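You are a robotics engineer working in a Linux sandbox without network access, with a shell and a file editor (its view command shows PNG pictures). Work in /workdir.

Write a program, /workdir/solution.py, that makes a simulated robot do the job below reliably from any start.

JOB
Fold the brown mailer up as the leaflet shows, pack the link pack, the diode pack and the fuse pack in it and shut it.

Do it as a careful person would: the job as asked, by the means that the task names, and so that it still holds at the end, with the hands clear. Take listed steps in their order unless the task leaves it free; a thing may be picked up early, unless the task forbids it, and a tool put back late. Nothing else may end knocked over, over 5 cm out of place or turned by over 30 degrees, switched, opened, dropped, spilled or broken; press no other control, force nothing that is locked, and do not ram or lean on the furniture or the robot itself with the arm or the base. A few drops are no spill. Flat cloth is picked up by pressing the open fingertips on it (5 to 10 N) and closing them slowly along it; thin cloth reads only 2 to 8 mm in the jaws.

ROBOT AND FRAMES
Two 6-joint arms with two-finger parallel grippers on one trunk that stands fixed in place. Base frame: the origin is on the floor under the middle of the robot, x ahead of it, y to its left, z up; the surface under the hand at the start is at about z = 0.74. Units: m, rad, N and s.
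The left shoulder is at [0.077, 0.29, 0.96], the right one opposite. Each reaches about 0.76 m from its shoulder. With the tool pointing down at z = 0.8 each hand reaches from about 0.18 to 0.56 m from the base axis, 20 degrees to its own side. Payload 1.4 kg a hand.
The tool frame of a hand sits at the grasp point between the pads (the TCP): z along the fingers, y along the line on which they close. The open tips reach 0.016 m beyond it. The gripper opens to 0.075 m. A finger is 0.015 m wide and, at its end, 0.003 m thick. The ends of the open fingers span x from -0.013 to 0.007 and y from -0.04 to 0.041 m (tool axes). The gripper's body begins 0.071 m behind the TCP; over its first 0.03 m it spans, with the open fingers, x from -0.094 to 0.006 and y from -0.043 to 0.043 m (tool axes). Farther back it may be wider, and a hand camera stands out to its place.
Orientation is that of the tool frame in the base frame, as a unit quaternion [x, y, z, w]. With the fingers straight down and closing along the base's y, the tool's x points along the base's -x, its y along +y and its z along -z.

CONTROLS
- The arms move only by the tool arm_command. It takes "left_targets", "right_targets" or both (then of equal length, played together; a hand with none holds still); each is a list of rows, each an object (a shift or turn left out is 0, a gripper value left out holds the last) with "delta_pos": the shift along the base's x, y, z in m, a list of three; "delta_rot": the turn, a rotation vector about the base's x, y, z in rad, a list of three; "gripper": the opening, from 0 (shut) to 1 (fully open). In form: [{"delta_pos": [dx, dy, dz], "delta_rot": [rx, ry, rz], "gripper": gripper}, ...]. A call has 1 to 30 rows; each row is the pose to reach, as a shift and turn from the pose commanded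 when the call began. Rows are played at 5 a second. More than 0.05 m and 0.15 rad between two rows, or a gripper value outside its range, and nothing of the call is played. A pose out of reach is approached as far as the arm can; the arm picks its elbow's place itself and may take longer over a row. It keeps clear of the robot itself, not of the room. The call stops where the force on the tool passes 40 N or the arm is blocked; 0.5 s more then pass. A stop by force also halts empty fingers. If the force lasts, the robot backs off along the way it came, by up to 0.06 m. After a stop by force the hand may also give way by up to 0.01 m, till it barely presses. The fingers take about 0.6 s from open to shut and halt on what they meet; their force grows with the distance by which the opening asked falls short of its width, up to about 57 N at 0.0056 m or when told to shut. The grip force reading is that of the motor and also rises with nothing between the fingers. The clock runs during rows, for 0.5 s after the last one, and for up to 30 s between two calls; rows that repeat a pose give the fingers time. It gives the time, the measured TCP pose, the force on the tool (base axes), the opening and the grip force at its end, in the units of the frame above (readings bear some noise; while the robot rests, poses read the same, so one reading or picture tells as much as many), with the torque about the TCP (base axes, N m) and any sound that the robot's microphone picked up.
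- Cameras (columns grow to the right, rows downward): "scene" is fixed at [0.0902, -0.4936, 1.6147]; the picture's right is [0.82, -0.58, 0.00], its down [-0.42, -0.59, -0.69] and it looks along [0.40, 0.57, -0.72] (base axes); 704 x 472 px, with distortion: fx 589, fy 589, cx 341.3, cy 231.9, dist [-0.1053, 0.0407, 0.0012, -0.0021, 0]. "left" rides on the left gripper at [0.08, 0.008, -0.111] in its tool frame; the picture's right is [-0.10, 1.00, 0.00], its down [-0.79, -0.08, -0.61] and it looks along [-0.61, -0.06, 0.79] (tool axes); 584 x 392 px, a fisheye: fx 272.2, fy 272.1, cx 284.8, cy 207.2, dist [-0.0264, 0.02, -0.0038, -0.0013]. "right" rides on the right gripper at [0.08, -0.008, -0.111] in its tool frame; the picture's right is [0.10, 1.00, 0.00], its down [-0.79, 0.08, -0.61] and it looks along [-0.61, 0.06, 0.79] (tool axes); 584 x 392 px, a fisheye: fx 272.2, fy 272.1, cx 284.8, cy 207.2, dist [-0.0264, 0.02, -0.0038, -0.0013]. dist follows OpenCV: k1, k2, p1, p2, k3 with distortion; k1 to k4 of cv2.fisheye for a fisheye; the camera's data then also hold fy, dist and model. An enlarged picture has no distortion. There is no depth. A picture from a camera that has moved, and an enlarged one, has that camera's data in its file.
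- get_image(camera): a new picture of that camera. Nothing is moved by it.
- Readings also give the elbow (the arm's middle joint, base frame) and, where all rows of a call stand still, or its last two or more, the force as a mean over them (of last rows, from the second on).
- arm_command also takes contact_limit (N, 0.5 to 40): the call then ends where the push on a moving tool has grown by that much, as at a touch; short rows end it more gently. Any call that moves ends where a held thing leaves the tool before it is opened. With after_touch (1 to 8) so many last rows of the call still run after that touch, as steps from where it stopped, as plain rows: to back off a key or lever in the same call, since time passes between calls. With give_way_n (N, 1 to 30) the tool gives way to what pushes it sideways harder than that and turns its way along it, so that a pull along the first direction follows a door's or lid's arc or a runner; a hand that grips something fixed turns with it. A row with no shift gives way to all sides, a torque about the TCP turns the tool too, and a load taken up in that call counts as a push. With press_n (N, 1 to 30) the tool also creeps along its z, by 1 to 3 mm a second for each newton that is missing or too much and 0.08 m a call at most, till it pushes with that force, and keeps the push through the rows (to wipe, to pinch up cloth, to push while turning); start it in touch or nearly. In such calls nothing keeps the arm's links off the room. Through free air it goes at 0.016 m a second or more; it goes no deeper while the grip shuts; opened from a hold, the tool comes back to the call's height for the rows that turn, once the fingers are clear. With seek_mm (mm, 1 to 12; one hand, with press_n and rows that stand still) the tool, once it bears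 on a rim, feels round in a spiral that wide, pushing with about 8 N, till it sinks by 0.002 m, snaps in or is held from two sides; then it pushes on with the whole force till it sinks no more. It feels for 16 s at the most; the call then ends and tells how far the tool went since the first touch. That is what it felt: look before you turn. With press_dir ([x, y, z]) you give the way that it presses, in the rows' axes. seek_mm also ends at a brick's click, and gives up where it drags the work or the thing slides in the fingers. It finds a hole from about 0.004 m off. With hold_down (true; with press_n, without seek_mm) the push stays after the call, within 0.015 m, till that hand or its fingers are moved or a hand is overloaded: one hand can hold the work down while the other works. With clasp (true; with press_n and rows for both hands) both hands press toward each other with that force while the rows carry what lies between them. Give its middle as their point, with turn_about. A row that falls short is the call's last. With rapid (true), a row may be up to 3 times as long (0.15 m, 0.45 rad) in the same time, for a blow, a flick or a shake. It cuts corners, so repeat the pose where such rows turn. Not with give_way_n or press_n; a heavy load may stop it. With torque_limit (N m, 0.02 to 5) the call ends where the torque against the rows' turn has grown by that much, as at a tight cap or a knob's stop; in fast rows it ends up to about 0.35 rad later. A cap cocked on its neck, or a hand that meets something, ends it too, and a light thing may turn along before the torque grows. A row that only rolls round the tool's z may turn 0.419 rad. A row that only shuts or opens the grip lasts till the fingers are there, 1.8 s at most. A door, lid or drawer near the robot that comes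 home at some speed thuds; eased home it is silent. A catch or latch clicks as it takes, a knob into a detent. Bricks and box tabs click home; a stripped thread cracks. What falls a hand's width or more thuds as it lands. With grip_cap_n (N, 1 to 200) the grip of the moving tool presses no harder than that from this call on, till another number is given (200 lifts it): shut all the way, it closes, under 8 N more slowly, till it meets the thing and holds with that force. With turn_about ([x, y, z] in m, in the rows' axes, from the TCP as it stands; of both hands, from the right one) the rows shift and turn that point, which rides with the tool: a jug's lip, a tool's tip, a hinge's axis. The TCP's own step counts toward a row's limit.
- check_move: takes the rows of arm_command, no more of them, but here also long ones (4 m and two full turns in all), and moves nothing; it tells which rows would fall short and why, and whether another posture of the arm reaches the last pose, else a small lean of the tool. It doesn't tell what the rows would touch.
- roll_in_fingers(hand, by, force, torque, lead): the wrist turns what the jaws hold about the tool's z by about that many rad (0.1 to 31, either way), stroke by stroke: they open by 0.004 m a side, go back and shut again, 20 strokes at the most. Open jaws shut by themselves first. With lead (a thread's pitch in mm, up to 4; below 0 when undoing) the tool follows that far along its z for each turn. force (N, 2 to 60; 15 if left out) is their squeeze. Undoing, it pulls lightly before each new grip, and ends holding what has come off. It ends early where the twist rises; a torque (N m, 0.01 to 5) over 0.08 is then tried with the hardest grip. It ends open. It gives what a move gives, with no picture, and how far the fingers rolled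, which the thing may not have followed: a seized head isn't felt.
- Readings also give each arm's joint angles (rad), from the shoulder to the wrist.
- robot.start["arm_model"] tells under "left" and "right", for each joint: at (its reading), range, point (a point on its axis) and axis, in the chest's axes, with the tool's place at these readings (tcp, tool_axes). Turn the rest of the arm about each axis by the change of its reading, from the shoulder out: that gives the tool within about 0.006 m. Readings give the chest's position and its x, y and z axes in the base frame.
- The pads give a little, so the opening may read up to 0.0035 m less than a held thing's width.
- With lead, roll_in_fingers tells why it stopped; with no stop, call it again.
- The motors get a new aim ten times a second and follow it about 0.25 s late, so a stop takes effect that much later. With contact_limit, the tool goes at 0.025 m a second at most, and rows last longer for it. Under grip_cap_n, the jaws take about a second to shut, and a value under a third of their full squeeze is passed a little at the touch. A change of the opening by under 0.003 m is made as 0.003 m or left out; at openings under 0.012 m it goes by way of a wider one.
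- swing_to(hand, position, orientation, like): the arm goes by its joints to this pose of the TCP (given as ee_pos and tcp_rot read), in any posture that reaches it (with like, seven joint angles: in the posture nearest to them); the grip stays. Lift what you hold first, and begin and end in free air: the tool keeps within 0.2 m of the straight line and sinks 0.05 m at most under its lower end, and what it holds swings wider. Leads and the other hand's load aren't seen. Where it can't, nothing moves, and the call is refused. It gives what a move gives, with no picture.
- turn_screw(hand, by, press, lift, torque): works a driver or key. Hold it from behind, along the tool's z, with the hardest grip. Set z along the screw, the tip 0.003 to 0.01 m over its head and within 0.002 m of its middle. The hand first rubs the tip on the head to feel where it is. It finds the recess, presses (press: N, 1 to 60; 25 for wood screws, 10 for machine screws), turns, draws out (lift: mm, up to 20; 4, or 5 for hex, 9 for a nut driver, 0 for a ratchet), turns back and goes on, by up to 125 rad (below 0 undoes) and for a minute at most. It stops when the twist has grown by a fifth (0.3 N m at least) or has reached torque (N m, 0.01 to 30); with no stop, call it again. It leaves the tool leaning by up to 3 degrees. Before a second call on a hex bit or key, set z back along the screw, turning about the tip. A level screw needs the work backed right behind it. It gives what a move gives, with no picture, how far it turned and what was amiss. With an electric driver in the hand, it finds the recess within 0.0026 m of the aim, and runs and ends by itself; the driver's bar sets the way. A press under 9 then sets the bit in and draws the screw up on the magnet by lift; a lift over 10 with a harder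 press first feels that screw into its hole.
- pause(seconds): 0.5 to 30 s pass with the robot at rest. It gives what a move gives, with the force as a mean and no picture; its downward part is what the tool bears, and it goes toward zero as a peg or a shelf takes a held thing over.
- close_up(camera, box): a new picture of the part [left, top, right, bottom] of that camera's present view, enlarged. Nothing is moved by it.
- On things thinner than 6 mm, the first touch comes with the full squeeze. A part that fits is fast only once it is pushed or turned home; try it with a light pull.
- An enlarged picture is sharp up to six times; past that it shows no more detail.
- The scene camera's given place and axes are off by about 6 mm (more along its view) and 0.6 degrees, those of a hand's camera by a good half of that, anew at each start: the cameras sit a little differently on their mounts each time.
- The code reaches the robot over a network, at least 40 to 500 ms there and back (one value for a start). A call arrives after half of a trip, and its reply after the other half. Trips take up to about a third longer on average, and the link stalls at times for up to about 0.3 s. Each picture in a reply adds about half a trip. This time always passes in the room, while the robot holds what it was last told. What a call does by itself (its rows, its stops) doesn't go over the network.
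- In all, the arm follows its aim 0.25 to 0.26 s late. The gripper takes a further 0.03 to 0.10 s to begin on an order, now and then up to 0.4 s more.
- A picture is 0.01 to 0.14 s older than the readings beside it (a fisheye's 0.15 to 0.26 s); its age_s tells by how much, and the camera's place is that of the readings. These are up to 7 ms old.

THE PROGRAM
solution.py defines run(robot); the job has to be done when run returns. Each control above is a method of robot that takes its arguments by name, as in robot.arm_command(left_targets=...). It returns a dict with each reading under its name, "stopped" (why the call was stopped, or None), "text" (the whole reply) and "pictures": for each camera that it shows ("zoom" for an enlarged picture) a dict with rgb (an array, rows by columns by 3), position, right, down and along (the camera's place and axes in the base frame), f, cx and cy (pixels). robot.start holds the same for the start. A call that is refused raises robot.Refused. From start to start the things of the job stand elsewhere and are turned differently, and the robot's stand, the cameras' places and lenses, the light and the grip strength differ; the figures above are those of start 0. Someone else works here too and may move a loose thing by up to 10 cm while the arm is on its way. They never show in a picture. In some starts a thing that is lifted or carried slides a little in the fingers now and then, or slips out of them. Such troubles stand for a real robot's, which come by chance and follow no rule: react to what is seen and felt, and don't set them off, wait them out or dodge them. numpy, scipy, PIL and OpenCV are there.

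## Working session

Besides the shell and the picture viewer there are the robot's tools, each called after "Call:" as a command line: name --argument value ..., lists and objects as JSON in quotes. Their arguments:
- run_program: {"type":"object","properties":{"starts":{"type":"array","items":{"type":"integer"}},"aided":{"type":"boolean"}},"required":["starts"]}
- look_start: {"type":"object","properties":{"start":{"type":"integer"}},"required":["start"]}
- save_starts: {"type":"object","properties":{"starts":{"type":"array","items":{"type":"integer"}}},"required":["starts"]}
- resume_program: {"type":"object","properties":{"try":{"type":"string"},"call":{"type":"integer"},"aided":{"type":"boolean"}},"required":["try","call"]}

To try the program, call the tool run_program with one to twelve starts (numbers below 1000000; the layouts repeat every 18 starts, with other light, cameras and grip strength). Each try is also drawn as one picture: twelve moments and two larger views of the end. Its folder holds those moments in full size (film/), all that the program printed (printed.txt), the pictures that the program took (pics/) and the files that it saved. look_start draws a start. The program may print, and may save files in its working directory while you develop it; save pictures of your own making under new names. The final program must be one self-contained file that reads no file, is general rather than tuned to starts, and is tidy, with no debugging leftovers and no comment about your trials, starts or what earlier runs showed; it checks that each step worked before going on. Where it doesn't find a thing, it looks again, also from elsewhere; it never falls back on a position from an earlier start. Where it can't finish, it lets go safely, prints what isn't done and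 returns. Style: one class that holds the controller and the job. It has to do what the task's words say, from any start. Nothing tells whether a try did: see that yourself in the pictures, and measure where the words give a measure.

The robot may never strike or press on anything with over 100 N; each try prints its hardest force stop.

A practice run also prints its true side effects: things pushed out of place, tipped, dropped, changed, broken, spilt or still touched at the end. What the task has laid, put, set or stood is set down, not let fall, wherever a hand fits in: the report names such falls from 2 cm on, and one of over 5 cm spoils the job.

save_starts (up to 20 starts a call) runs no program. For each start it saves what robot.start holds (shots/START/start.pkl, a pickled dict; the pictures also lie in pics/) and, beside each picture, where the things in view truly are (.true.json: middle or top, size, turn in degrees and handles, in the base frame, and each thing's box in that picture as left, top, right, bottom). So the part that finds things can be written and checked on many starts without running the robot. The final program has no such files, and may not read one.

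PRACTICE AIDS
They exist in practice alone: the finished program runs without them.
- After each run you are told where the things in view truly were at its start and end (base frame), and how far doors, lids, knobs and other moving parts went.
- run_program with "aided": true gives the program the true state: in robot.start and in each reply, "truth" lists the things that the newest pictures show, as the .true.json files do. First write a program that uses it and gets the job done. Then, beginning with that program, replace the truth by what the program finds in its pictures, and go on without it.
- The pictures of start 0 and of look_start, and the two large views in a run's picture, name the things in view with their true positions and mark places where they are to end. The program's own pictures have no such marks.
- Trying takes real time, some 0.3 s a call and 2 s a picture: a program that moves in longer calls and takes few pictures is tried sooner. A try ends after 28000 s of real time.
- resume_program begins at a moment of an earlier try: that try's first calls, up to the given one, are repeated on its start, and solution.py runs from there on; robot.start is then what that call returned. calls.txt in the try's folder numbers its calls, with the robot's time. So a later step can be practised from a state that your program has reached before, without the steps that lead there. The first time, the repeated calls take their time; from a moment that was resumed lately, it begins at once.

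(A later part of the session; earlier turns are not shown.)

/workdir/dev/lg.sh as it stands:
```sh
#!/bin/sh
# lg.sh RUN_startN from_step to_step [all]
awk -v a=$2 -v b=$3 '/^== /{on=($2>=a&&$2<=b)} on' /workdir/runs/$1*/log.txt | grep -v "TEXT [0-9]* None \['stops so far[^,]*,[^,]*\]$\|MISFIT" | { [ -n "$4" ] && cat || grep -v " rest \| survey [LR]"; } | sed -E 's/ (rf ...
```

View /workdir/pics/m1.png

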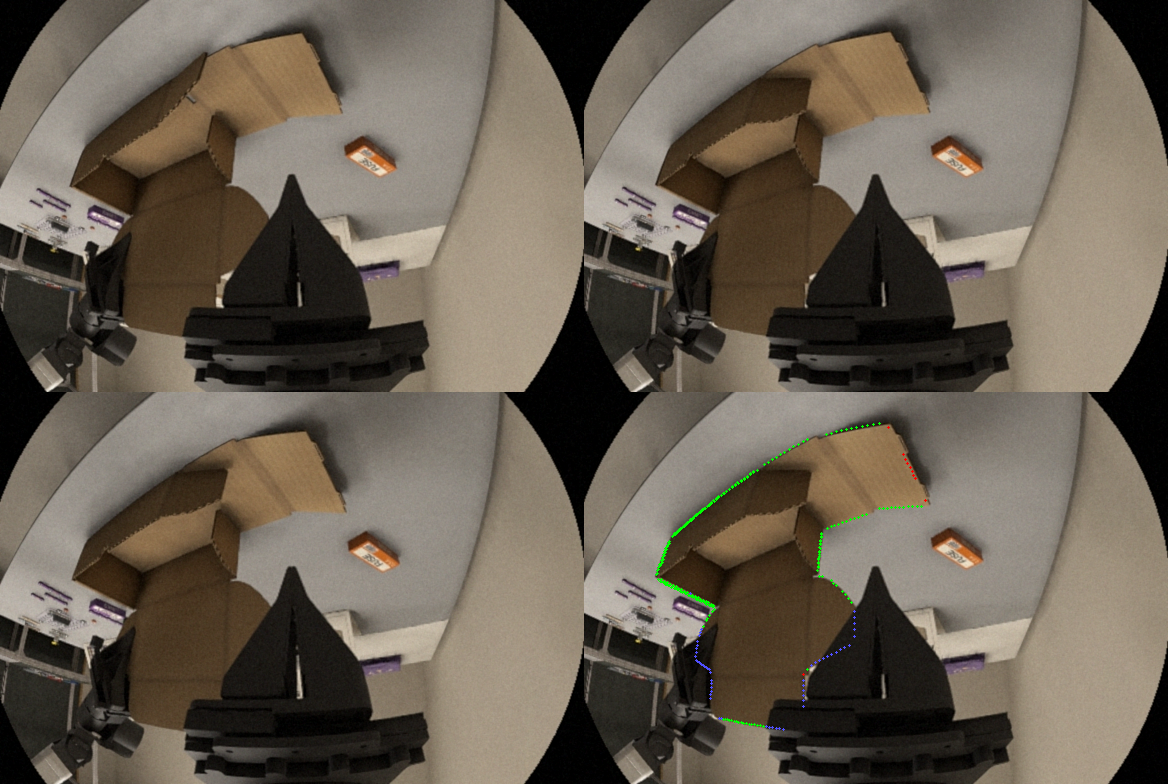

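```bash
cd /workdir; cat src/b_vision.py
```

```text
def read_camera(picture):
    """The camera's pose as the robot's readings give it."""
    axes = Rotation.from_matrix(np.c_[picture['right'], picture['down'], picture['along']])
    return pose(picture['position'], axes.as_matrix())


def project(lens, camera, points):
    """Pixels of base-frame points in a fisheye camera."""
    local = apply(invert(camera), points)
    radius = np.linalg.norm(local[..., :2], axis=-1, keepdims=True) + 1e-12
    angle = np.arctan2(radius, local[..., 2:])
    bent = np.minimum(angle, 1.5)
    bent = angle * (1 + sum(k * bent ** (2 * i + 2) for i, k in enumerate(lens['dist'])))
    return local[..., :2] / radius * bent * [lens['f'], lens['fy']] + [lens['cx'], lens['cy']]


def sample(image, pixels, outside=0.):
    return map_coordinates(image, [pixels[..., 1], pixels[..., 0]], order=1, cval=outside)


def outline_points(outline, spacing=.005):
    """Points along an outline, clear of its corners, with the edge's direction at each."""
    points, directions = [], []
    for a, b in zip(outline, np.roll(outline, -1, 0)):
        length = np.linalg.norm(b - a)
        count = int((length - .006) / spacing)
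        for along in .003 + (np.arange(count) + .5) / max(count, 1) * (length - .006):
            points.append([*(a + (b - a) * along / length), 0])
            directions.append([*((b - a) / length), 0])
    return np.array(points), np.array(directions)


def plain_edges(outline):
    """Outline points of a panel without those at the thumb notch and the locking tabs."""
    points, directions = outline_points(outline)
    keep = np.ones(len(points), bool)
    for x, y, radius in ((.1215, 0, .014), (.0295, .2375, .011)):
        keep &= np.linalg.norm(np.abs(points[:, :2]) - [x, y], axis=1) > radius
    return points[keep], directions[keep]


EDGES = {name: plain_edges(outline) for name, (*_, outline) in PANELS.items()}


def first_hit(frames, eye, points):
    """Distance from the eye, toward each point, to the nearest panel."""
    rays, nearest = unit(points - eye), np.full(len(points), np.inf)
    for name, (*_, outline) in PANELS.items():
        start, along = apply(invert(frames[name]), eye), rays @ frames[name][:3, :3]
        depth = (CARD / 2 - start[2]) / (along[:, 2] + 1e-12)
        hit = (depth > 0) & within(outline, start + along * depth[:, None])
        nearest[hit] = np.minimum(nearest, depth)[hit]
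    return nearest


def silhouette(frames, eye):
    """Points on the mailer's silhouette, the outward direction across the view and the panel of each."""
    points, across, owners = [], [], []
    for index, (name, (local, directions)) in enumerate(EDGES.items()):
        F = frames[name]
        here = apply(F, local + CARD / 2 * Z)
        outward = unit(np.cross(directions @ F[:3, :3].T, here - eye))
        facing = (outward * (np.cross(directions, Z) @ F[:3, :3].T)).sum(1)
        keep, outward = np.abs(facing) > .12, outward * np.sign(facing)[:, None]
        points.append((here + np.outer(np.sign(outward @ F[:3, 2]), CARD / 2 * F[:3, 2]))[keep])
        across.append(outward[keep])
        owners.append(np.full(keep.sum(), index))
    points, across, owners = np.vstack(points), np.vstack(across), np.concatenate(owners)
    free = np.isinf(first_hit(frames, eye, np.vstack([points + d * across for d in (.002, .006)]))).reshape(2, -1)
    return points[free.all(0)], across[free.all(0)], owners[free.all(0)]


def find_edges(view, camera, points, across, reach):
    """Looks across each silhouette point for the step from brown to grey.

    Returns how many pixels out it lies, pixels per metre, whether it was found and whether it could be seen.
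    """
    pixels = project(view['lens'], camera, points)
    stride = project(view['lens'], camera, points + .001 * across) - pixels
    offsets, rows = np.arange(-reach - 2, reach + 2.01, .5), np.arange(len(points))
    line = pixels[:, None] + offsets[:, None] * unit(stride)[:, None]
    brown, hidden = sample(view['brown'], line), sample(view['foreign'], line, 1.) > 0
    before, last, first, after = brown[:, :-7], brown[:, 3:-4], brown[:, 4:-3], brown[:, 7:]
    steps = (last > 0) & (first <= 0) & (before - after > .17) & ~hidden[:, :-7] & ~hidden[:, 7:]
    out = offsets[3:-4] + .5 * last / np.maximum(last - first, 1e-6)
    best, middle = np.where(steps, np.abs(out), np.inf).argmin(1), len(offsets) // 2
    return (np.where(steps, out, reach)[rows, best], 1000 * np.linalg.norm(stride, axis=1), steps.any(1),
            ~hidden[:, middle - 6:middle + 7].any(1))


def carried_by(crease):
    """For each panel, whether bending this crease moves it."""
    def follows(name):
        return name is not None and (name == crease or follows(PANELS[name][0]))

    return np.array([follows(name) for name in PANELS])


CARRIED = {crease: carried_by(crease) for crease in CREASES}

# Layout of the vector that the picture fit estimates: the mailer's place, its creases, and for each arm the errors
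# of its joint readings, of its camera's mount and of its stand.
PLACE, BENDS = slice(0, 3), slice(3, 3 + len(CREASES))
ARM = {LEFT: slice(BENDS.stop, BENDS.stop + 18), RIGHT: slice(BENDS.stop + 18, BENDS.stop + 36)}
UNKNOWNS = BENDS.stop + 36
ARM_SPREAD = np.r_[.012, .012, .012, .04, .04, .04, [.004] * 3, [.005] * 3, .012, .004, .002, .006, .01, .001]


def stand_of(hand, errors):
    """How the whole arm sits off its nominal place."""
    R = from_vector(errors[15:])
    return pose(errors[12:15] + SHOULDER[hand] - R @ SHOULDER[hand], R)


def camera_of(view, state, play=0.):
    """The camera's true pose, with the joints' points and axes."""
    errors = state[ARM[view['hand']]]
    T, points, axes = forward(view['hand'], view['joints'] + errors[:6] + play)
    stand, mount = stand_of(view['hand'], errors), view['mount'] @ pose(errors[6:9], from_vector(errors[9:12]))
    return stand @ T @ mount, apply(stand, points), axes @ stand[:3, :3].T


def edge_terms(view, state, play, reach):
    """One picture's edge errors in pixels and their derivatives by the state and by the joints' play."""
    camera, joints, axes = camera_of(view, state, play)
    base = on_table(*state[PLACE])
    frames = {name: base @ F for name, F in panel_frames(dict(zip(CREASES, state[BENDS]))).items()}
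    points, across, owners = silhouette(frames, camera[:3, 3])
    out, scale, found, seen = find_edges(view, camera, points, across, reach)

    def swing(axis, point):
        return np.cross(points - point, across) @ axis

    slopes = np.zeros((len(points), UNKNOWNS))
    slopes[:, PLACE] = np.c_[across[:, :2], DEG * swing(Z, base[:3, 3])]
    for column, name in enumerate(CREASES, BENDS.start):
        F, (_, point, axis, _) = frames[name], PANELS[name]
        slopes[:, column] = DEG * swing(F[:3, :3] @ axis, apply(F, point)) * CARRIED[name][owners]
    by_joint = -np.array([swing(axis, point) for axis, point in zip(axes, joints)]).T
    slopes[:, ARM[view['hand']]] = np.c_[by_joint, -across @ camera[:3, :3], -swing(camera[:3, :3], camera[:3, 3]),
                                         -across, -swing(np.eye(3), SHOULDER[view['hand']])]
    return out, scale[:, None] * slopes, scale[:, None] * by_joint, found, seen, owners


REACHES = (40, 32, 24, 16, 10, 6, 4, 3, 3)


def fit(views, start, spread, reaches):
    """Fits the state to the pictures, with ever shorter edge searches; spread says how far off start may be.

    Returns the state, its uncertainty, and for each picture and panel how many edge points agree and are in sight.
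    """
    count = len(views)
    start, weight = np.r_[start, np.zeros(6 * count)], np.r_[spread, np.full(6 * count, .0015)] ** -2.
    state = start.copy()
    for reach in reaches:
        terms = [edge_terms(view, state, state[UNKNOWNS + 6 * i:][:6], reach) for i, view in enumerate(views)]
        errors, found = (np.concatenate([term[i] for term in terms]) for i in (0, 3))
        slopes = np.vstack([np.c_[term[1], np.kron(np.eye(count)[i], term[2])] for i, term in enumerate(terms)])
        step = np.zeros(len(state))
        for _ in range(4):
            trust = found / (1 + ((errors - slopes @ step) / (reach / 4)) ** 2) / max(1.5, reach / 2) ** 2
            normal = slopes.T @ (trust[:, None] * slopes) + np.diag(weight)
            step = np.linalg.solve(normal, slopes.T @ (trust * errors) - weight * (state - start))
        state += step
    agree = np.array([np.bincount(owners, hit & seen & (np.abs(out) < 2), len(PANELS))
                      for out, _, _, hit, seen, owners in terms])
    in_sight = np.array([np.bincount(owners, seen, len(PANELS)) for *_, seen, owners in terms])
    return state[:UNKNOWNS], np.sqrt(np.diag(np.linalg.inv(normal)))[:UNKNOWNS], agree, in_sight


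def refit(views, before, expected):
    """The state after a step that was to bend some creases to the expected angles, and the share of edges that agree.

    The fit starts from several outcomes of the step and, while the edges disagree, from ever more distant places.
    """
    spread = np.r_[.015, .015, 4, [8 if crease in ('back', 'lid') else 3 for crease in CREASES],
                   np.full(UNKNOWNS - BENDS.stop, 1e-5)]
    changed = [BENDS.start + CREASES.index(crease) for crease in expected]
    spread[changed], random, best = 10, np.random.default_rng(0), (-np.inf,)
    for attempt in range(60):
        start = (before if attempt < 4 or attempt % 2 else best[2]).copy()
        share = (1, .7, .35, 0)[attempt] if attempt < 4 else random.choice([1, 1, .5, 0], len(changed))
        start[changed] = before[changed] + share * (list(expected.values()) - before[changed])
        if attempt >= 4:
            start[PLACE] += random.normal(size=3) * [.001, .001, .2] * (attempt if attempt % 2 else 12)
            start[BENDS] += random.normal(size=len(CREASES)) * 1.5 * spread[BENDS] * (attempt % 4 == 0)
        state, _, agree, in_sight = fit(views, start, spread, REACHES)
        score = 1.3 * agree.sum() - in_sight.sum() - 6 * (attempt > 0)
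        best = max(best, (score, agree.sum() / max(in_sight.sum(), 60), state), key=lambda result: result[0])
        if best[1] > .9 and (attempt >= 3 or not expected):
            break
    return best[2], best[1]


CELL = .004
GRID = np.stack(np.meshgrid(np.arange(.05, .85, CELL), np.arange(-.55, .65, CELL), indexing='ij'), -1)
BLANK = [outline for *_, outline in PANELS.values()]


def rectangle(x0, x1, y0, y1):
    return np.array([[x0, y0], [x1, y0], [x1, y1], [x0, y1]])


def footprint(size, margin=0.):
    x, y = np.array(size[:2]) / 2 + margin
    return rectangle(-x, x, -y, y)


def placed(outlines, x, y, yaw):
    return [outline @ turn(Z, yaw)[:2, :2].T + [x, y] for outline in outlines]


def drawn(outlines, grid=GRID):
    """The cells of a grid that convex outlines cover."""
    image = np.zeros(grid.shape[:2], np.uint8)
    for outline in outlines:
        cells = (outline - grid[0, 0]) / (grid[1, 1] - grid[0, 0])
        cv2.fillConvexPoly(image, np.round(cells[:, ::-1] * 16).astype(np.int32), 1, shift=4)
    return image.astype(np.float32)


def square_grid(half, cell):
    steps = np.arange(-round(half / cell), round(half / cell) + 1) * cell
    return np.stack(np.meshgrid(steps, steps, indexing='ij'), -1)


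def stamp(outlines, cell=CELL):
    return drawn(outlines, square_grid(np.abs(np.vstack(outlines)).max() + cell, cell))


def grown(mask, distance, cell=CELL):
    size = 2 * round(distance / cell) + 1
    return cv2.dilate(mask.astype(np.float32), cv2.getStructuringElement(cv2.MORPH_ELLIPSE, (size, size)))


def covered(image, shape):
    """For each cell, the sum of the image under a shape laid there."""
    return cv2.filter2D(image.astype(np.float32), -1, shape, borderType=cv2.BORDER_CONSTANT)


def peak(image):
    return np.unravel_index(image.argmax(), image.shape)


def on_grid(image, points):
    """The values of an image over the table at these points."""
    cells = (np.asarray(points)[..., :2] - GRID[0, 0]) / CELL
    return map_coordinates(image, [cells[..., 0], cells[..., 1]], order=0, mode='nearest')


def from_above(view, state, image, grid=GRID, height=0., outside=0.):
    """A picture's values on a level grid over the table."""
    points = np.dstack([grid, np.full(grid.shape[:2], TABLE + height)])
    return sample(image, project(view['lens'], camera_of(view, state)[0], points), outside)


def find_blank(views, state):
    """Rough place of the flat blank: where its outline covers most brown and least else."""
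    votes = sum(from_above(view, state, (1 - view['hidden']) * np.sign(view['brown']))
                for view in views)
    scores = {yaw: covered(votes, stamp(placed(BLANK, 0, 0, yaw))) for yaw in range(-180, 180, 4)}
    yaw = max(scores, key=lambda yaw: scores[yaw].max())
    return (*GRID[peak(scores[yaw])], yaw)


def shadow(eye, pack, height=0.):
    """The outline that a pack covers, seen from the eye, on a level plane."""
    *place, size = pack
    outline, above = placed([footprint(size)], *place)[0], eye[2] - TABLE
    faces = [eye[:2] + (outline - eye[:2]) * (above - height) / (above - z) for z in (0, size[2])]
    return cv2.convexHull(np.vstack(faces).astype(np.float32))[:, 0]


def find_obstacles(views, state, packs):
    """The cells, the blank and the packs aside, whose colour is not that of the table round the blank."""
    blank = grown(drawn(placed(BLANK, *state[PLACE])), .012)
    around, tints, behind = grown(blank, .04) > blank, [], []
    for view in views:
        behind.append(grown(drawn([shadow(camera_of(view, state)[0][:3, 3], pack) for pack in packs]), .008) > 0)
        unseen = behind[-1] | (from_above(view, state, view['hidden'], outside=1.) > 0)
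        tint = np.ma.array([from_above(view, state, channel) for channel in view['tint']], mask=[unseen] * 2)
        tints.append(tint - np.ma.median(tint[:, around], 1)[:, None, None])
    warm, green = np.ma.median(np.ma.array(tints), 0)
    unlike = np.ma.hypot(warm, 1.5 * green).filled(~np.any(behind, 0))
    return (cv2.medianBlur(unlike.astype(np.float32), 3) > .065) & (blank == 0)


# Each pack's size, and two lines that bound its tint (red over blue, green over both, one).
PACKS = {'link pack': ((.085, .040, .017), [(0, -1, -.09), (-.3, 0, .11)]),
         'diode pack': ((.085, .045, .017), [(0, 1, -.1), (-.3, 0, .1)]),
         'fuse pack': ((.082, .032, .017), [(.17, -1, -.085), (.3, 0, -.11)])}


def pack_colour(view, name):
    """How surely each pixel has a pack's colour."""
    margins = [warm * view['tint'][0] + green * view['tint'][1] + one for warm, green, one in PACKS[name][1]]
    return np.clip(.5 + np.minimum(*margins) / .04, 0, 1)


def pack_image(view, state, name, grid, height):
    """On a fine grid: 1 on a pack's colour and on its bright label, 0 elsewhere, a half where the view is hidden."""
    colour, light, hidden = (from_above(view, state, image, grid, height, outside) for image, outside in
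                             ((pack_colour(view, name), 0), (view['light'], 0), (view['hidden'], 1)))
    cell = grid[1, 0, 0] - grid[0, 0, 0]
    label = (light > 1.25 * np.median(light[hidden < 1] if hidden.min() < 1 else 0)) * grown(colour, .015, cell)
    filled = cv2.morphologyEx(np.maximum(colour, label).astype(np.float32), cv2.MORPH_CLOSE, np.ones((5, 5)))
    return np.maximum(filled, .5 * hidden)


def ringed(shape, cell):
    """A shape's mean less that of a band round it, as a filter."""
    shape = np.pad(shape, round(.012 / cell))
    band = grown(shape, .012, cell) - grown(shape, .004, cell)
    return shape / shape.sum() - band / band.sum()


def match_pack(views, state, name, near, size):
    """Score, x, y and yaw of the best match of a pack's silhouette about a point."""
    cell, best = .0015, (-np.inf,)
    grid = square_grid(.09, cell) + near
    seen = [(pack_image(view, state, name, grid, size[2] / 2), camera_of(view, state)[0][:3, 3]) for view in views]
    within_reach = np.linalg.norm(grid - near, axis=2) < .03
    for yaw in range(-90, 90, 3):
        score = sum(covered(image, ringed(stamp([shadow(eye, (*near, yaw, size), size[2] / 2) - near], cell), cell))
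                    for image, eye in seen) / len(seen)
        best = max(best, (score[within_reach].max(), *grid[peak(score * within_reach)], yaw))
    return best


def find_pack(views, state, name, allowed=1):
    """x, y, yaw and size, as it lies, of a pack on the allowed cells; None if the pictures don't show it."""
    size, weights, colours = PACKS[name][0], [], []
    for view in views:
        ray = camera_of(view, state)[0][:3, 3] - np.dstack([GRID, np.full(GRID.shape[:2], TABLE)])
        nearness = (unit(ray)[..., 2] > .3) * unit(ray)[..., 2] / (ray ** 2).sum(2)
        weights.append(nearness * cv2.blur(from_above(view, state, 1 - view['hidden']), (21, 21)) ** 4)
        colours.append(from_above(view, state, pack_colour(view, name), height=size[2] / 2))
    weights = np.array(weights)
    votes = (weights * colours).sum(0) / (weights.sum(0) + 1)
    scores = allowed * np.max([covered(votes, ringed(stamp(placed([footprint(size)], 0, 0, yaw)), CELL))
                               for yaw in range(0, 180, 15)], 0)
    matches = []
    for _ in range(3):
        cell = peak(scores)
        nearest = [views[i] for i in np.argsort(-weights[:, cell[0], cell[1]])[:3]
                   if weights[i][cell] >= .4 * weights[:, cell[0], cell[1]].max()]
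        matches.append((*match_pack(nearest, state, name, GRID[cell], size), size))
        scores = scores * (np.linalg.norm(GRID - GRID[cell], axis=2) > .06)
    score, *found = max(matches)
    return found if score > .5 else None


def prepare(picture):
    """Each pixel's tint against the grey table, whether it is brown (above zero) and whether a black gripper hides it."""
    colours = cv2.GaussianBlur(picture['rgb'].astype(np.float32), (0, 0), .7)
    red, green, blue = np.log(colours + 8).transpose(2, 0, 1)
    light, tint = colours.mean(2), np.array([red - blue, green - (red + blue) / 2])
    dark = light < .42 * np.percentile(light, 75)
    tint -= np.median(tint[:, ~dark & (tint[0] <= np.median(tint[0, ~dark]))], 1)[:, None, None]
    black = (light < .27 * np.percentile(light, 75)) & (cv2.blur(tint[0], (3, 3)) < .3) & (np.abs(tint[1]) < .15)
    black = cv2.morphologyEx(black.astype(np.uint8), cv2.MORPH_OPEN, np.ones((4, 4)))
    orange = (cv2.blur(tint[0], (3, 3)) > .85).astype(np.uint8)
    hidden, foreign = (cv2.dilate(mask, np.ones((7, 7))).astype(np.float32) for mask in (black, black | orange))
    return dict(light=light, tint=tint, brown=tint[0] - .2, hidden=hidden, foreign=foreign,
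                lens={key: picture[key] for key in ('f', 'fy', 'cx', 'cy', 'dist')})
```

```bash
cd /workdir; W=210 dev/lg.sh 071_start12 15 17 | tail -32
```

```text
  259 t527 lock_side L(18,102,26)e(-3,2,0)g8.7f[-7,3,9] box(-2,1)1 lfe=90 lbe=90 lo=90 lt=61 li=119 rbe=90 ro=90 rt=91 ri=89
  260 t529 lock_side L(22,103,14)e(1,3,3)g9.3f[-8,0,24] box(-2,1)-0 lid=-1 lfe=90 lbe=90 lo=90 lt=76 li=104 rbe=90 ro=90 rt=91 ri=89
  261 t530 lock_side L(21,103,12)e(-0,3,1)g9.3f[-5,0,27] box(-2,1)-0 lid=-1 lfe=90 lbe=90 lo=90 lt=81 li=100 rbe=90 ro=90 rt=91 ri=89 heard: click, click
  262 t532 lock_side L(18,99,8)e(-3,-1,-0)g18.3f[-6,-1,30] box(-2,1)-0 lid=-1 lfe=90 lbe=90 lo=90 lt=90 li=90 rbe=90 ro=90 rt=91 ri=89
  263 t535 lock_side L(18,99,98)e(-3,-1,1)g26.1f[-1,-1,-4] box(-2,1)-0 lfe=90 lbe=90 lo=90 lt=90 li=89 rbe=90 ro=90 rt=90 ri=89
  LOC v43 [0.393 0.059 2.457] 0.4s 0.96 off(-2,-3)-0.7 lid=-1/2 tuck=0/-3 lt=90/90 rbe=90/85 ro=90/86/4
  266 t539 steady R(55,95,98)e(-6,12,-9)g2.3f[-2,4,20] box(-2,-3)-1 tilt1 back=90 lid=-1 lt=90 R*
== 16 let go call 266 t 539
  267 t542 release R(53,156,175)e(-2,7,-3)g35.1f[-1,-2,-4] box(-4,-4)-1 lid=-1 lfe=90 lo=90 lt=90 rbe=90 ro=90 rt=90 ri=89 rw=4
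  LOC v44 [0.387 0.053 2.499] 0.1s 0.94 off(2,2)-0.7 
== 17 pack the link pack call 270 t 548
  271 t551 search R(-41,26,130)e(-6,-4,-0)g0.0f[-7,8,-2] box(2,2)-1 front=89 back=90 lid=-1 lt=90 rfe=90 ro=90 rt=90 ri=89 rw=4
  274 t558 search L(-38,33,126)e(-3,3,-4)g0.0f[-5,5,-2] box(2,2)-1 front=89 back=90 lid=-1 lfe=90 lbe=90 lo=90 lt=90 li=89 rw=4
  TEXT 277 None ['left hand out of reach, approached as far as the arm can: row 11 (row 11: the arm would meet the other arm; short by 0.047 m and 0.122 rad)', 'stops so far: 2, the hardest at 40 N']
  277 t565 hover L(387,-56,158)e(125,164,81)g74.5f[-4,10,0] [link(280,-239,748)-15,0] box(-40,-181)-18 front=89 back=90 lid=2 tuck=1 lo=90 lt=90 li=89 rt=90 ri=89 rw=4
  pack link pack None true (array([ 0.284, -0.241,  0.748]), -15.0, 0, '(-40,-126,8)')
  LOC v48 [  0.37   -0.134 -12.835] 5.9s 0.85 off(-16,-3)-0.4 BAD front=89/97! back=90/85 lid=1/11! rt=90/86
  283 t583 search R(-46,32,130)e(-11,2,-0)g0.0f[-6,8,-2] box(0,0)0 front=89 back=90 tuck=1 lfe=90 lbe=90 lo=90 lt=90 li=89 rt=90
  286 t590 search L(-37,36,138)e(-2,6,8)g0.0f[-5,4,-2] box(0,0)0 front=89 back=90 tuck=1 lt=90 rfe=90 ro=90 rt=90 ri=89 rw=4
  290 t598 search R(23,243,128)e(-7,3,-2)g0.0f[-7,2,-1] box(6,0)0 tilt27 front=89 back=90 lid=-1 lt=90 rfe=90 rbe=90 ro=90 ri=89 rw=4
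  293 t603 search L(31,241,126)e(1,1,-4)g0.0f[-6,-1,-1] box(-1,-0)0 front=89 back=90 lid=-1 lt=90 rfe=90 ro=90 rt=90 ri=89 rw=5
  296 t609 search R(124,220,125)e(-6,0,-5)g0.0f[-8,3,0] box(51,15)-8 tilt80 front=89 back=90 lid=-1 lfe=90 lo=90 lt=90 li=89 rfe=90 rt=90 ri=89
  299 t614 search L(129,224,127)e(-1,4,-3)g0.0f[-7,0,1] box(51,15)-8 tilt80 front=89 back=90 lfe=90 lo=90 lt=90 li=89 rfe=90 rbe=90 ro=90 ri=89
  302 t620 search R(-87,200,128)e(-7,-0,-2)g0.0f[-6,1,0] box(51,15)-8 tilt80 front=89 back=90 lfe=90 lbe=90 lo=90 li=89 rfe=90 rbe=90 ro=90 ri=89
  slide link pack [  0.286  -0.244 -12.   ] right [ 0.064 -0.184]
  305 t626 hover R(280,241,82)e(-6,-3,-5)g0.0f[0,-1,2] box(51,15)-8 tilt80 front=89 back=90 rfe=90 rbe=90 ro=90 ri=89 rw=5
  pack link pack [  0.285  -0.244 -12.   ] true (array([ 0.284, -0.245,  0.748]), -13.0, 0, '(-72,-151,8)')
  TEXT 307 stopped in row 8 (right hand): the force on the tool passed its limit at 44 N (the reading ['stops so far: 3, the hardest at 44 N', 'stopped in row 8 (right hand): the force on the tool passed its li
  307 t630 drag R(277,244,66)e(0,0,0)g0.0f[0,1,1] [diod(489,-197,748)-125,0] box(55,14)-4 tilt68 front=90 back=91 rfe=90 rbe=90 ro=90 ri=89 rw=5 STOP stopped in row 8 (right hand): the force on the tool passed 
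  308 t633 withdraw L(-114,393,242)e(-2,-0,5)g24.9f[0,-1,-3] box(55,14)-4 tilt68 front=90 back=91 rfe=90 rbe=90 ro=90 ri=89 rw=5
  310 t638 withdraw R(-47,121,164)e(-4,-2,-1)g24.9f[0,-1,-3] box(61,17)-7 tilt80 front=90 back=91 rfe=90 rbe=90 ro=90 ri=89 rw=5
END pack the link pack 311 640.6  box(61,17)-7 tilt80 front=90 back=91 lfe=90 lo=90 lt=90 li=90 rfe=90 rbe=90 ro=90 ri=89
```

```bash
cd /workdir; ls dev; ls shots; cat dev/dry3.py | head -70; W=200 dev/lg.sh 071_start12 0 1 | grep "survey\|slide\|site\|pack "
```

```text
an1.py
an2.py
b.sh
cal0.py
cal_0.py
cal_4.py
chain.py
chain_ok.py
core.py
design.py
dry.py
dry2.py
dry3.py
e1.py
e10.py
e11.py
e12.py
e13.py
e14.py
e15.py
e16.py
e17.py
e18.py
e19.py
e2.py
e20.py
e21.py
e22.py
e23.py
e24.py
e25.py
e26.py
e27.py
e28.py
e29.py
e3.py
e30.py
e31.py
e32.py
e4.py
e5.py
e6.py
e7.py
e8.py
e9.py
ed.py
flat.py
harness.py
lay.py
lg.sh
lib.py
mk.py
mont.py
p.sh
plan.py
r.py
rect.py
shape.py
st.py
steps.py
top.py
vis.py
vt.py
0
1
10
11
12
13
14
15
16
17
2
3
4
5
6
7
8
9
"""dry3.py LAYOUT [x y [trayx]] : dry run of src/*.py with stubbed vision"""
import glob,pickle
exec(open('/workdir/dev/dry2.py').read().split("\nif __name__")[0])
ns={}; exec(''.join(open(f).read() for f in sorted(glob.glob('/workdir/src/*.py'))),ns); N=type('N',(),{k:staticmethod(v) if callable(v) and not isinstance(v,type) else v for k,v in ns.items() if not k.startswith('__')})
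class Dry(N.Job):
    def __init__(s,f,place=None): s.f=f; s.aims=[]; s.opening={h:1 for h in HANDS}; s.fixed=place; s.rec=[]; s.fakegap=None; N.Job.__init__(s,f)
    def servo_pose(s,h,q,w): s.aims.append((h,q)); s.rec.append((s.f.step,h,q,w)); return N.Job.servo_pose(s,h,q,w)
    def play(s,rows,options):
        A=[]; it=iter(s.aims)
        for row in rows:
            for h,(T,g) in row.items():
                if g is not None: s.opening[h]=min(1,g/.075)
                a=next(it,None)
                if a: A.append((*a,s.opening[h]))
        s.aims=[]; fr=s.frame; s.frame=s.mailer(); quick=len(A)>0 and getattr(s,'intravel',False)
        s.f.look(s,A[::2]+A[1::2][-1:] if len(rows[0])==1 else A,{c:s.bend(c) for c in N.CREASES} if quick else None); s.frame=fr
        N.Job.play(s,rows,options); s.reading['text']='click'
    def travel(s,*a,**k): s.intravel=True; N.Job.travel(s,*a,**k); s.intravel=False
    def gap(s,h): return s.fakegap or (.064 if s.f.step.startswith('lift') else .009 if s.f.step.endswith('side') else .002)
    def misfit(s,c): return 0
    def rest(s,*hands): s.frame=s.site; s.travel({h:(N.REST,0,N.SLACK) for h in hands},hold=2); s.frame=s.mailer()
    def view(s,h): return None
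    def locate(s,views,expected):
        for c,a in expected.items(): s.state[N.BENDS][N.CREASES.index(c)]=a[0] if isinstance(a,tuple) else a
        if s.f.step.startswith('shift'): s.state[N.PLACE]=N.place_of(s.site)
        s.frame=s.mailer()
    def survey(s):
        T={t['name']:t for t in s.f.truth}; m=T['brown mailer']; s.state[N.PLACE]=[*m['centre'][:2],m['yaw']+90]
        for x,y,z,*t in N.SURVEY: N.Job.travel(s,{h:(N.upright([x,y,z],*t),0) for h in HANDS})
        s.true={n:[*T[n]['centre'][:2],T[n]['yaw'],N.PACKS[n][0]] for n in N.PACKS}; s.packs=dict(s.true); ns['find_pack']=lambda v,st,n,*a:s.true[n]
        G=N.GRID; y0=m['centre'][1]; s.obstacles=((G[...,0]<.2)|(G[...,1]>y0+.39)|((G[...,0]>max(.63,m['centre'][0]+.305))&(abs(G[...,1]-y0)<.2))|((G[...,1]<y0-.345)&(G[...,0]>.27)&(G[...,0]<.56)&(G[...,1]>y0-.36))|((G[...,1]<y0-.42)&(G[...,0]>.62))).astype(np.float32)
        s.walls=N.grown(cv2.erode(s.obstacles*(G[...,0]>.25),np.ones((11,11))),.06)
        if s.fixed:
            s.state[N.PLACE]=[*s.fixed[:2],0]; s.frame=s.site=s.mailer(); s.walls*=0
            for n,p in zip(N.PACKS,((.45,-.25),(.4,-.27),(.45,.33))): s.packs[n]=s.true[n]=[*p,0,N.PACKS[n][0]]
    def clear_site(s):
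        if not s.fixed: N.Job.clear_site(s); print('  site',s.site[:2,3].round(3))
    def slide(s,name,hand,press,shift):
        print('  slide',name,np.round(s.true[name][:3],2),np.round(shift,3),hand,'lean',round(np.degrees(np.arccos(-press[2,2])))); N.Job.slide(s,name,hand,press,shift)
        s.packs[name]=s.true[name]=[s.true[name][0]+shift[0],s.true[name][1]+shift[1],*s.true[name][2:]]
    def carry(s,hand,name,T):
        s.fakegap=s.packs[name][3][1]; N.Job.carry(s,hand,name,T); s.fakegap=None; s.packs[name]=s.true[name]=[*ap(s.mailer(),[.007,N.SLOTS[name],0])[:2],0,N.PACKS[name][0]]
    def withdraw(s,h): raise
    def wait(s,t):
        if t==1: raise
        N.Job.wait(s,t)
def dry(n,place=None,quiet=False,only=None):
    f=Fake2(n,quiet); j=Dry(f,place)
    if place and len(place)>2: ns['TRAY_X']=place[2]
    for name,(step,*a) in j.steps():
        f.step=name
        if only and not only(name,j): continue
        try: step(*a)
        except (RuntimeError,TypeError) as e: f.say('ERROR '+str(e),0)
    return f,j
if __name__=='__main__':
    f,j=dry(int(sys.argv[1]),[float(a) for a in sys.argv[2:]]); print('t',round(f.t),'calls',f.calls); pickle.dump(j.rec,open('/tmp/rec.pkl','wb'))
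  survey [0.378 0.097 3.779] {'link pack': [0.338, -0.193, 0.0], 'diode pack': [0.534, -0.129, 54.0], 'fuse pack': [0.555, 0.323, 60.0]}
  site [0.38 0.06 0.  ]
  slide link pack [ 0.338 -0.193  0.   ] right [ 0.12 -0.04]
  pack link pack [ 0.341 -0.191  3.   ] true (array([ 0.34 , -0.192,  0.748]), 2.0, 0, '(-57,-286,8)')
  pack link pack None true (array([ 0.292, -0.208,  0.748]), 4.0, 0, '(-106,-298,8)')
  slide diode pack [ 0.534 -0.129 54.   ] right [-0.056 -0.072]
  pack diode pack [ 0.533 -0.13  51.   ] true (array([ 0.533, -0.131,  0.748]), -128.0, 0, '(139,-237,8)')
  pack diode pack [ 0.477 -0.201 51.   ] true (array([ 0.474, -0.201,  0.748]), -129.0, 0, '(76,-304,8)')
```

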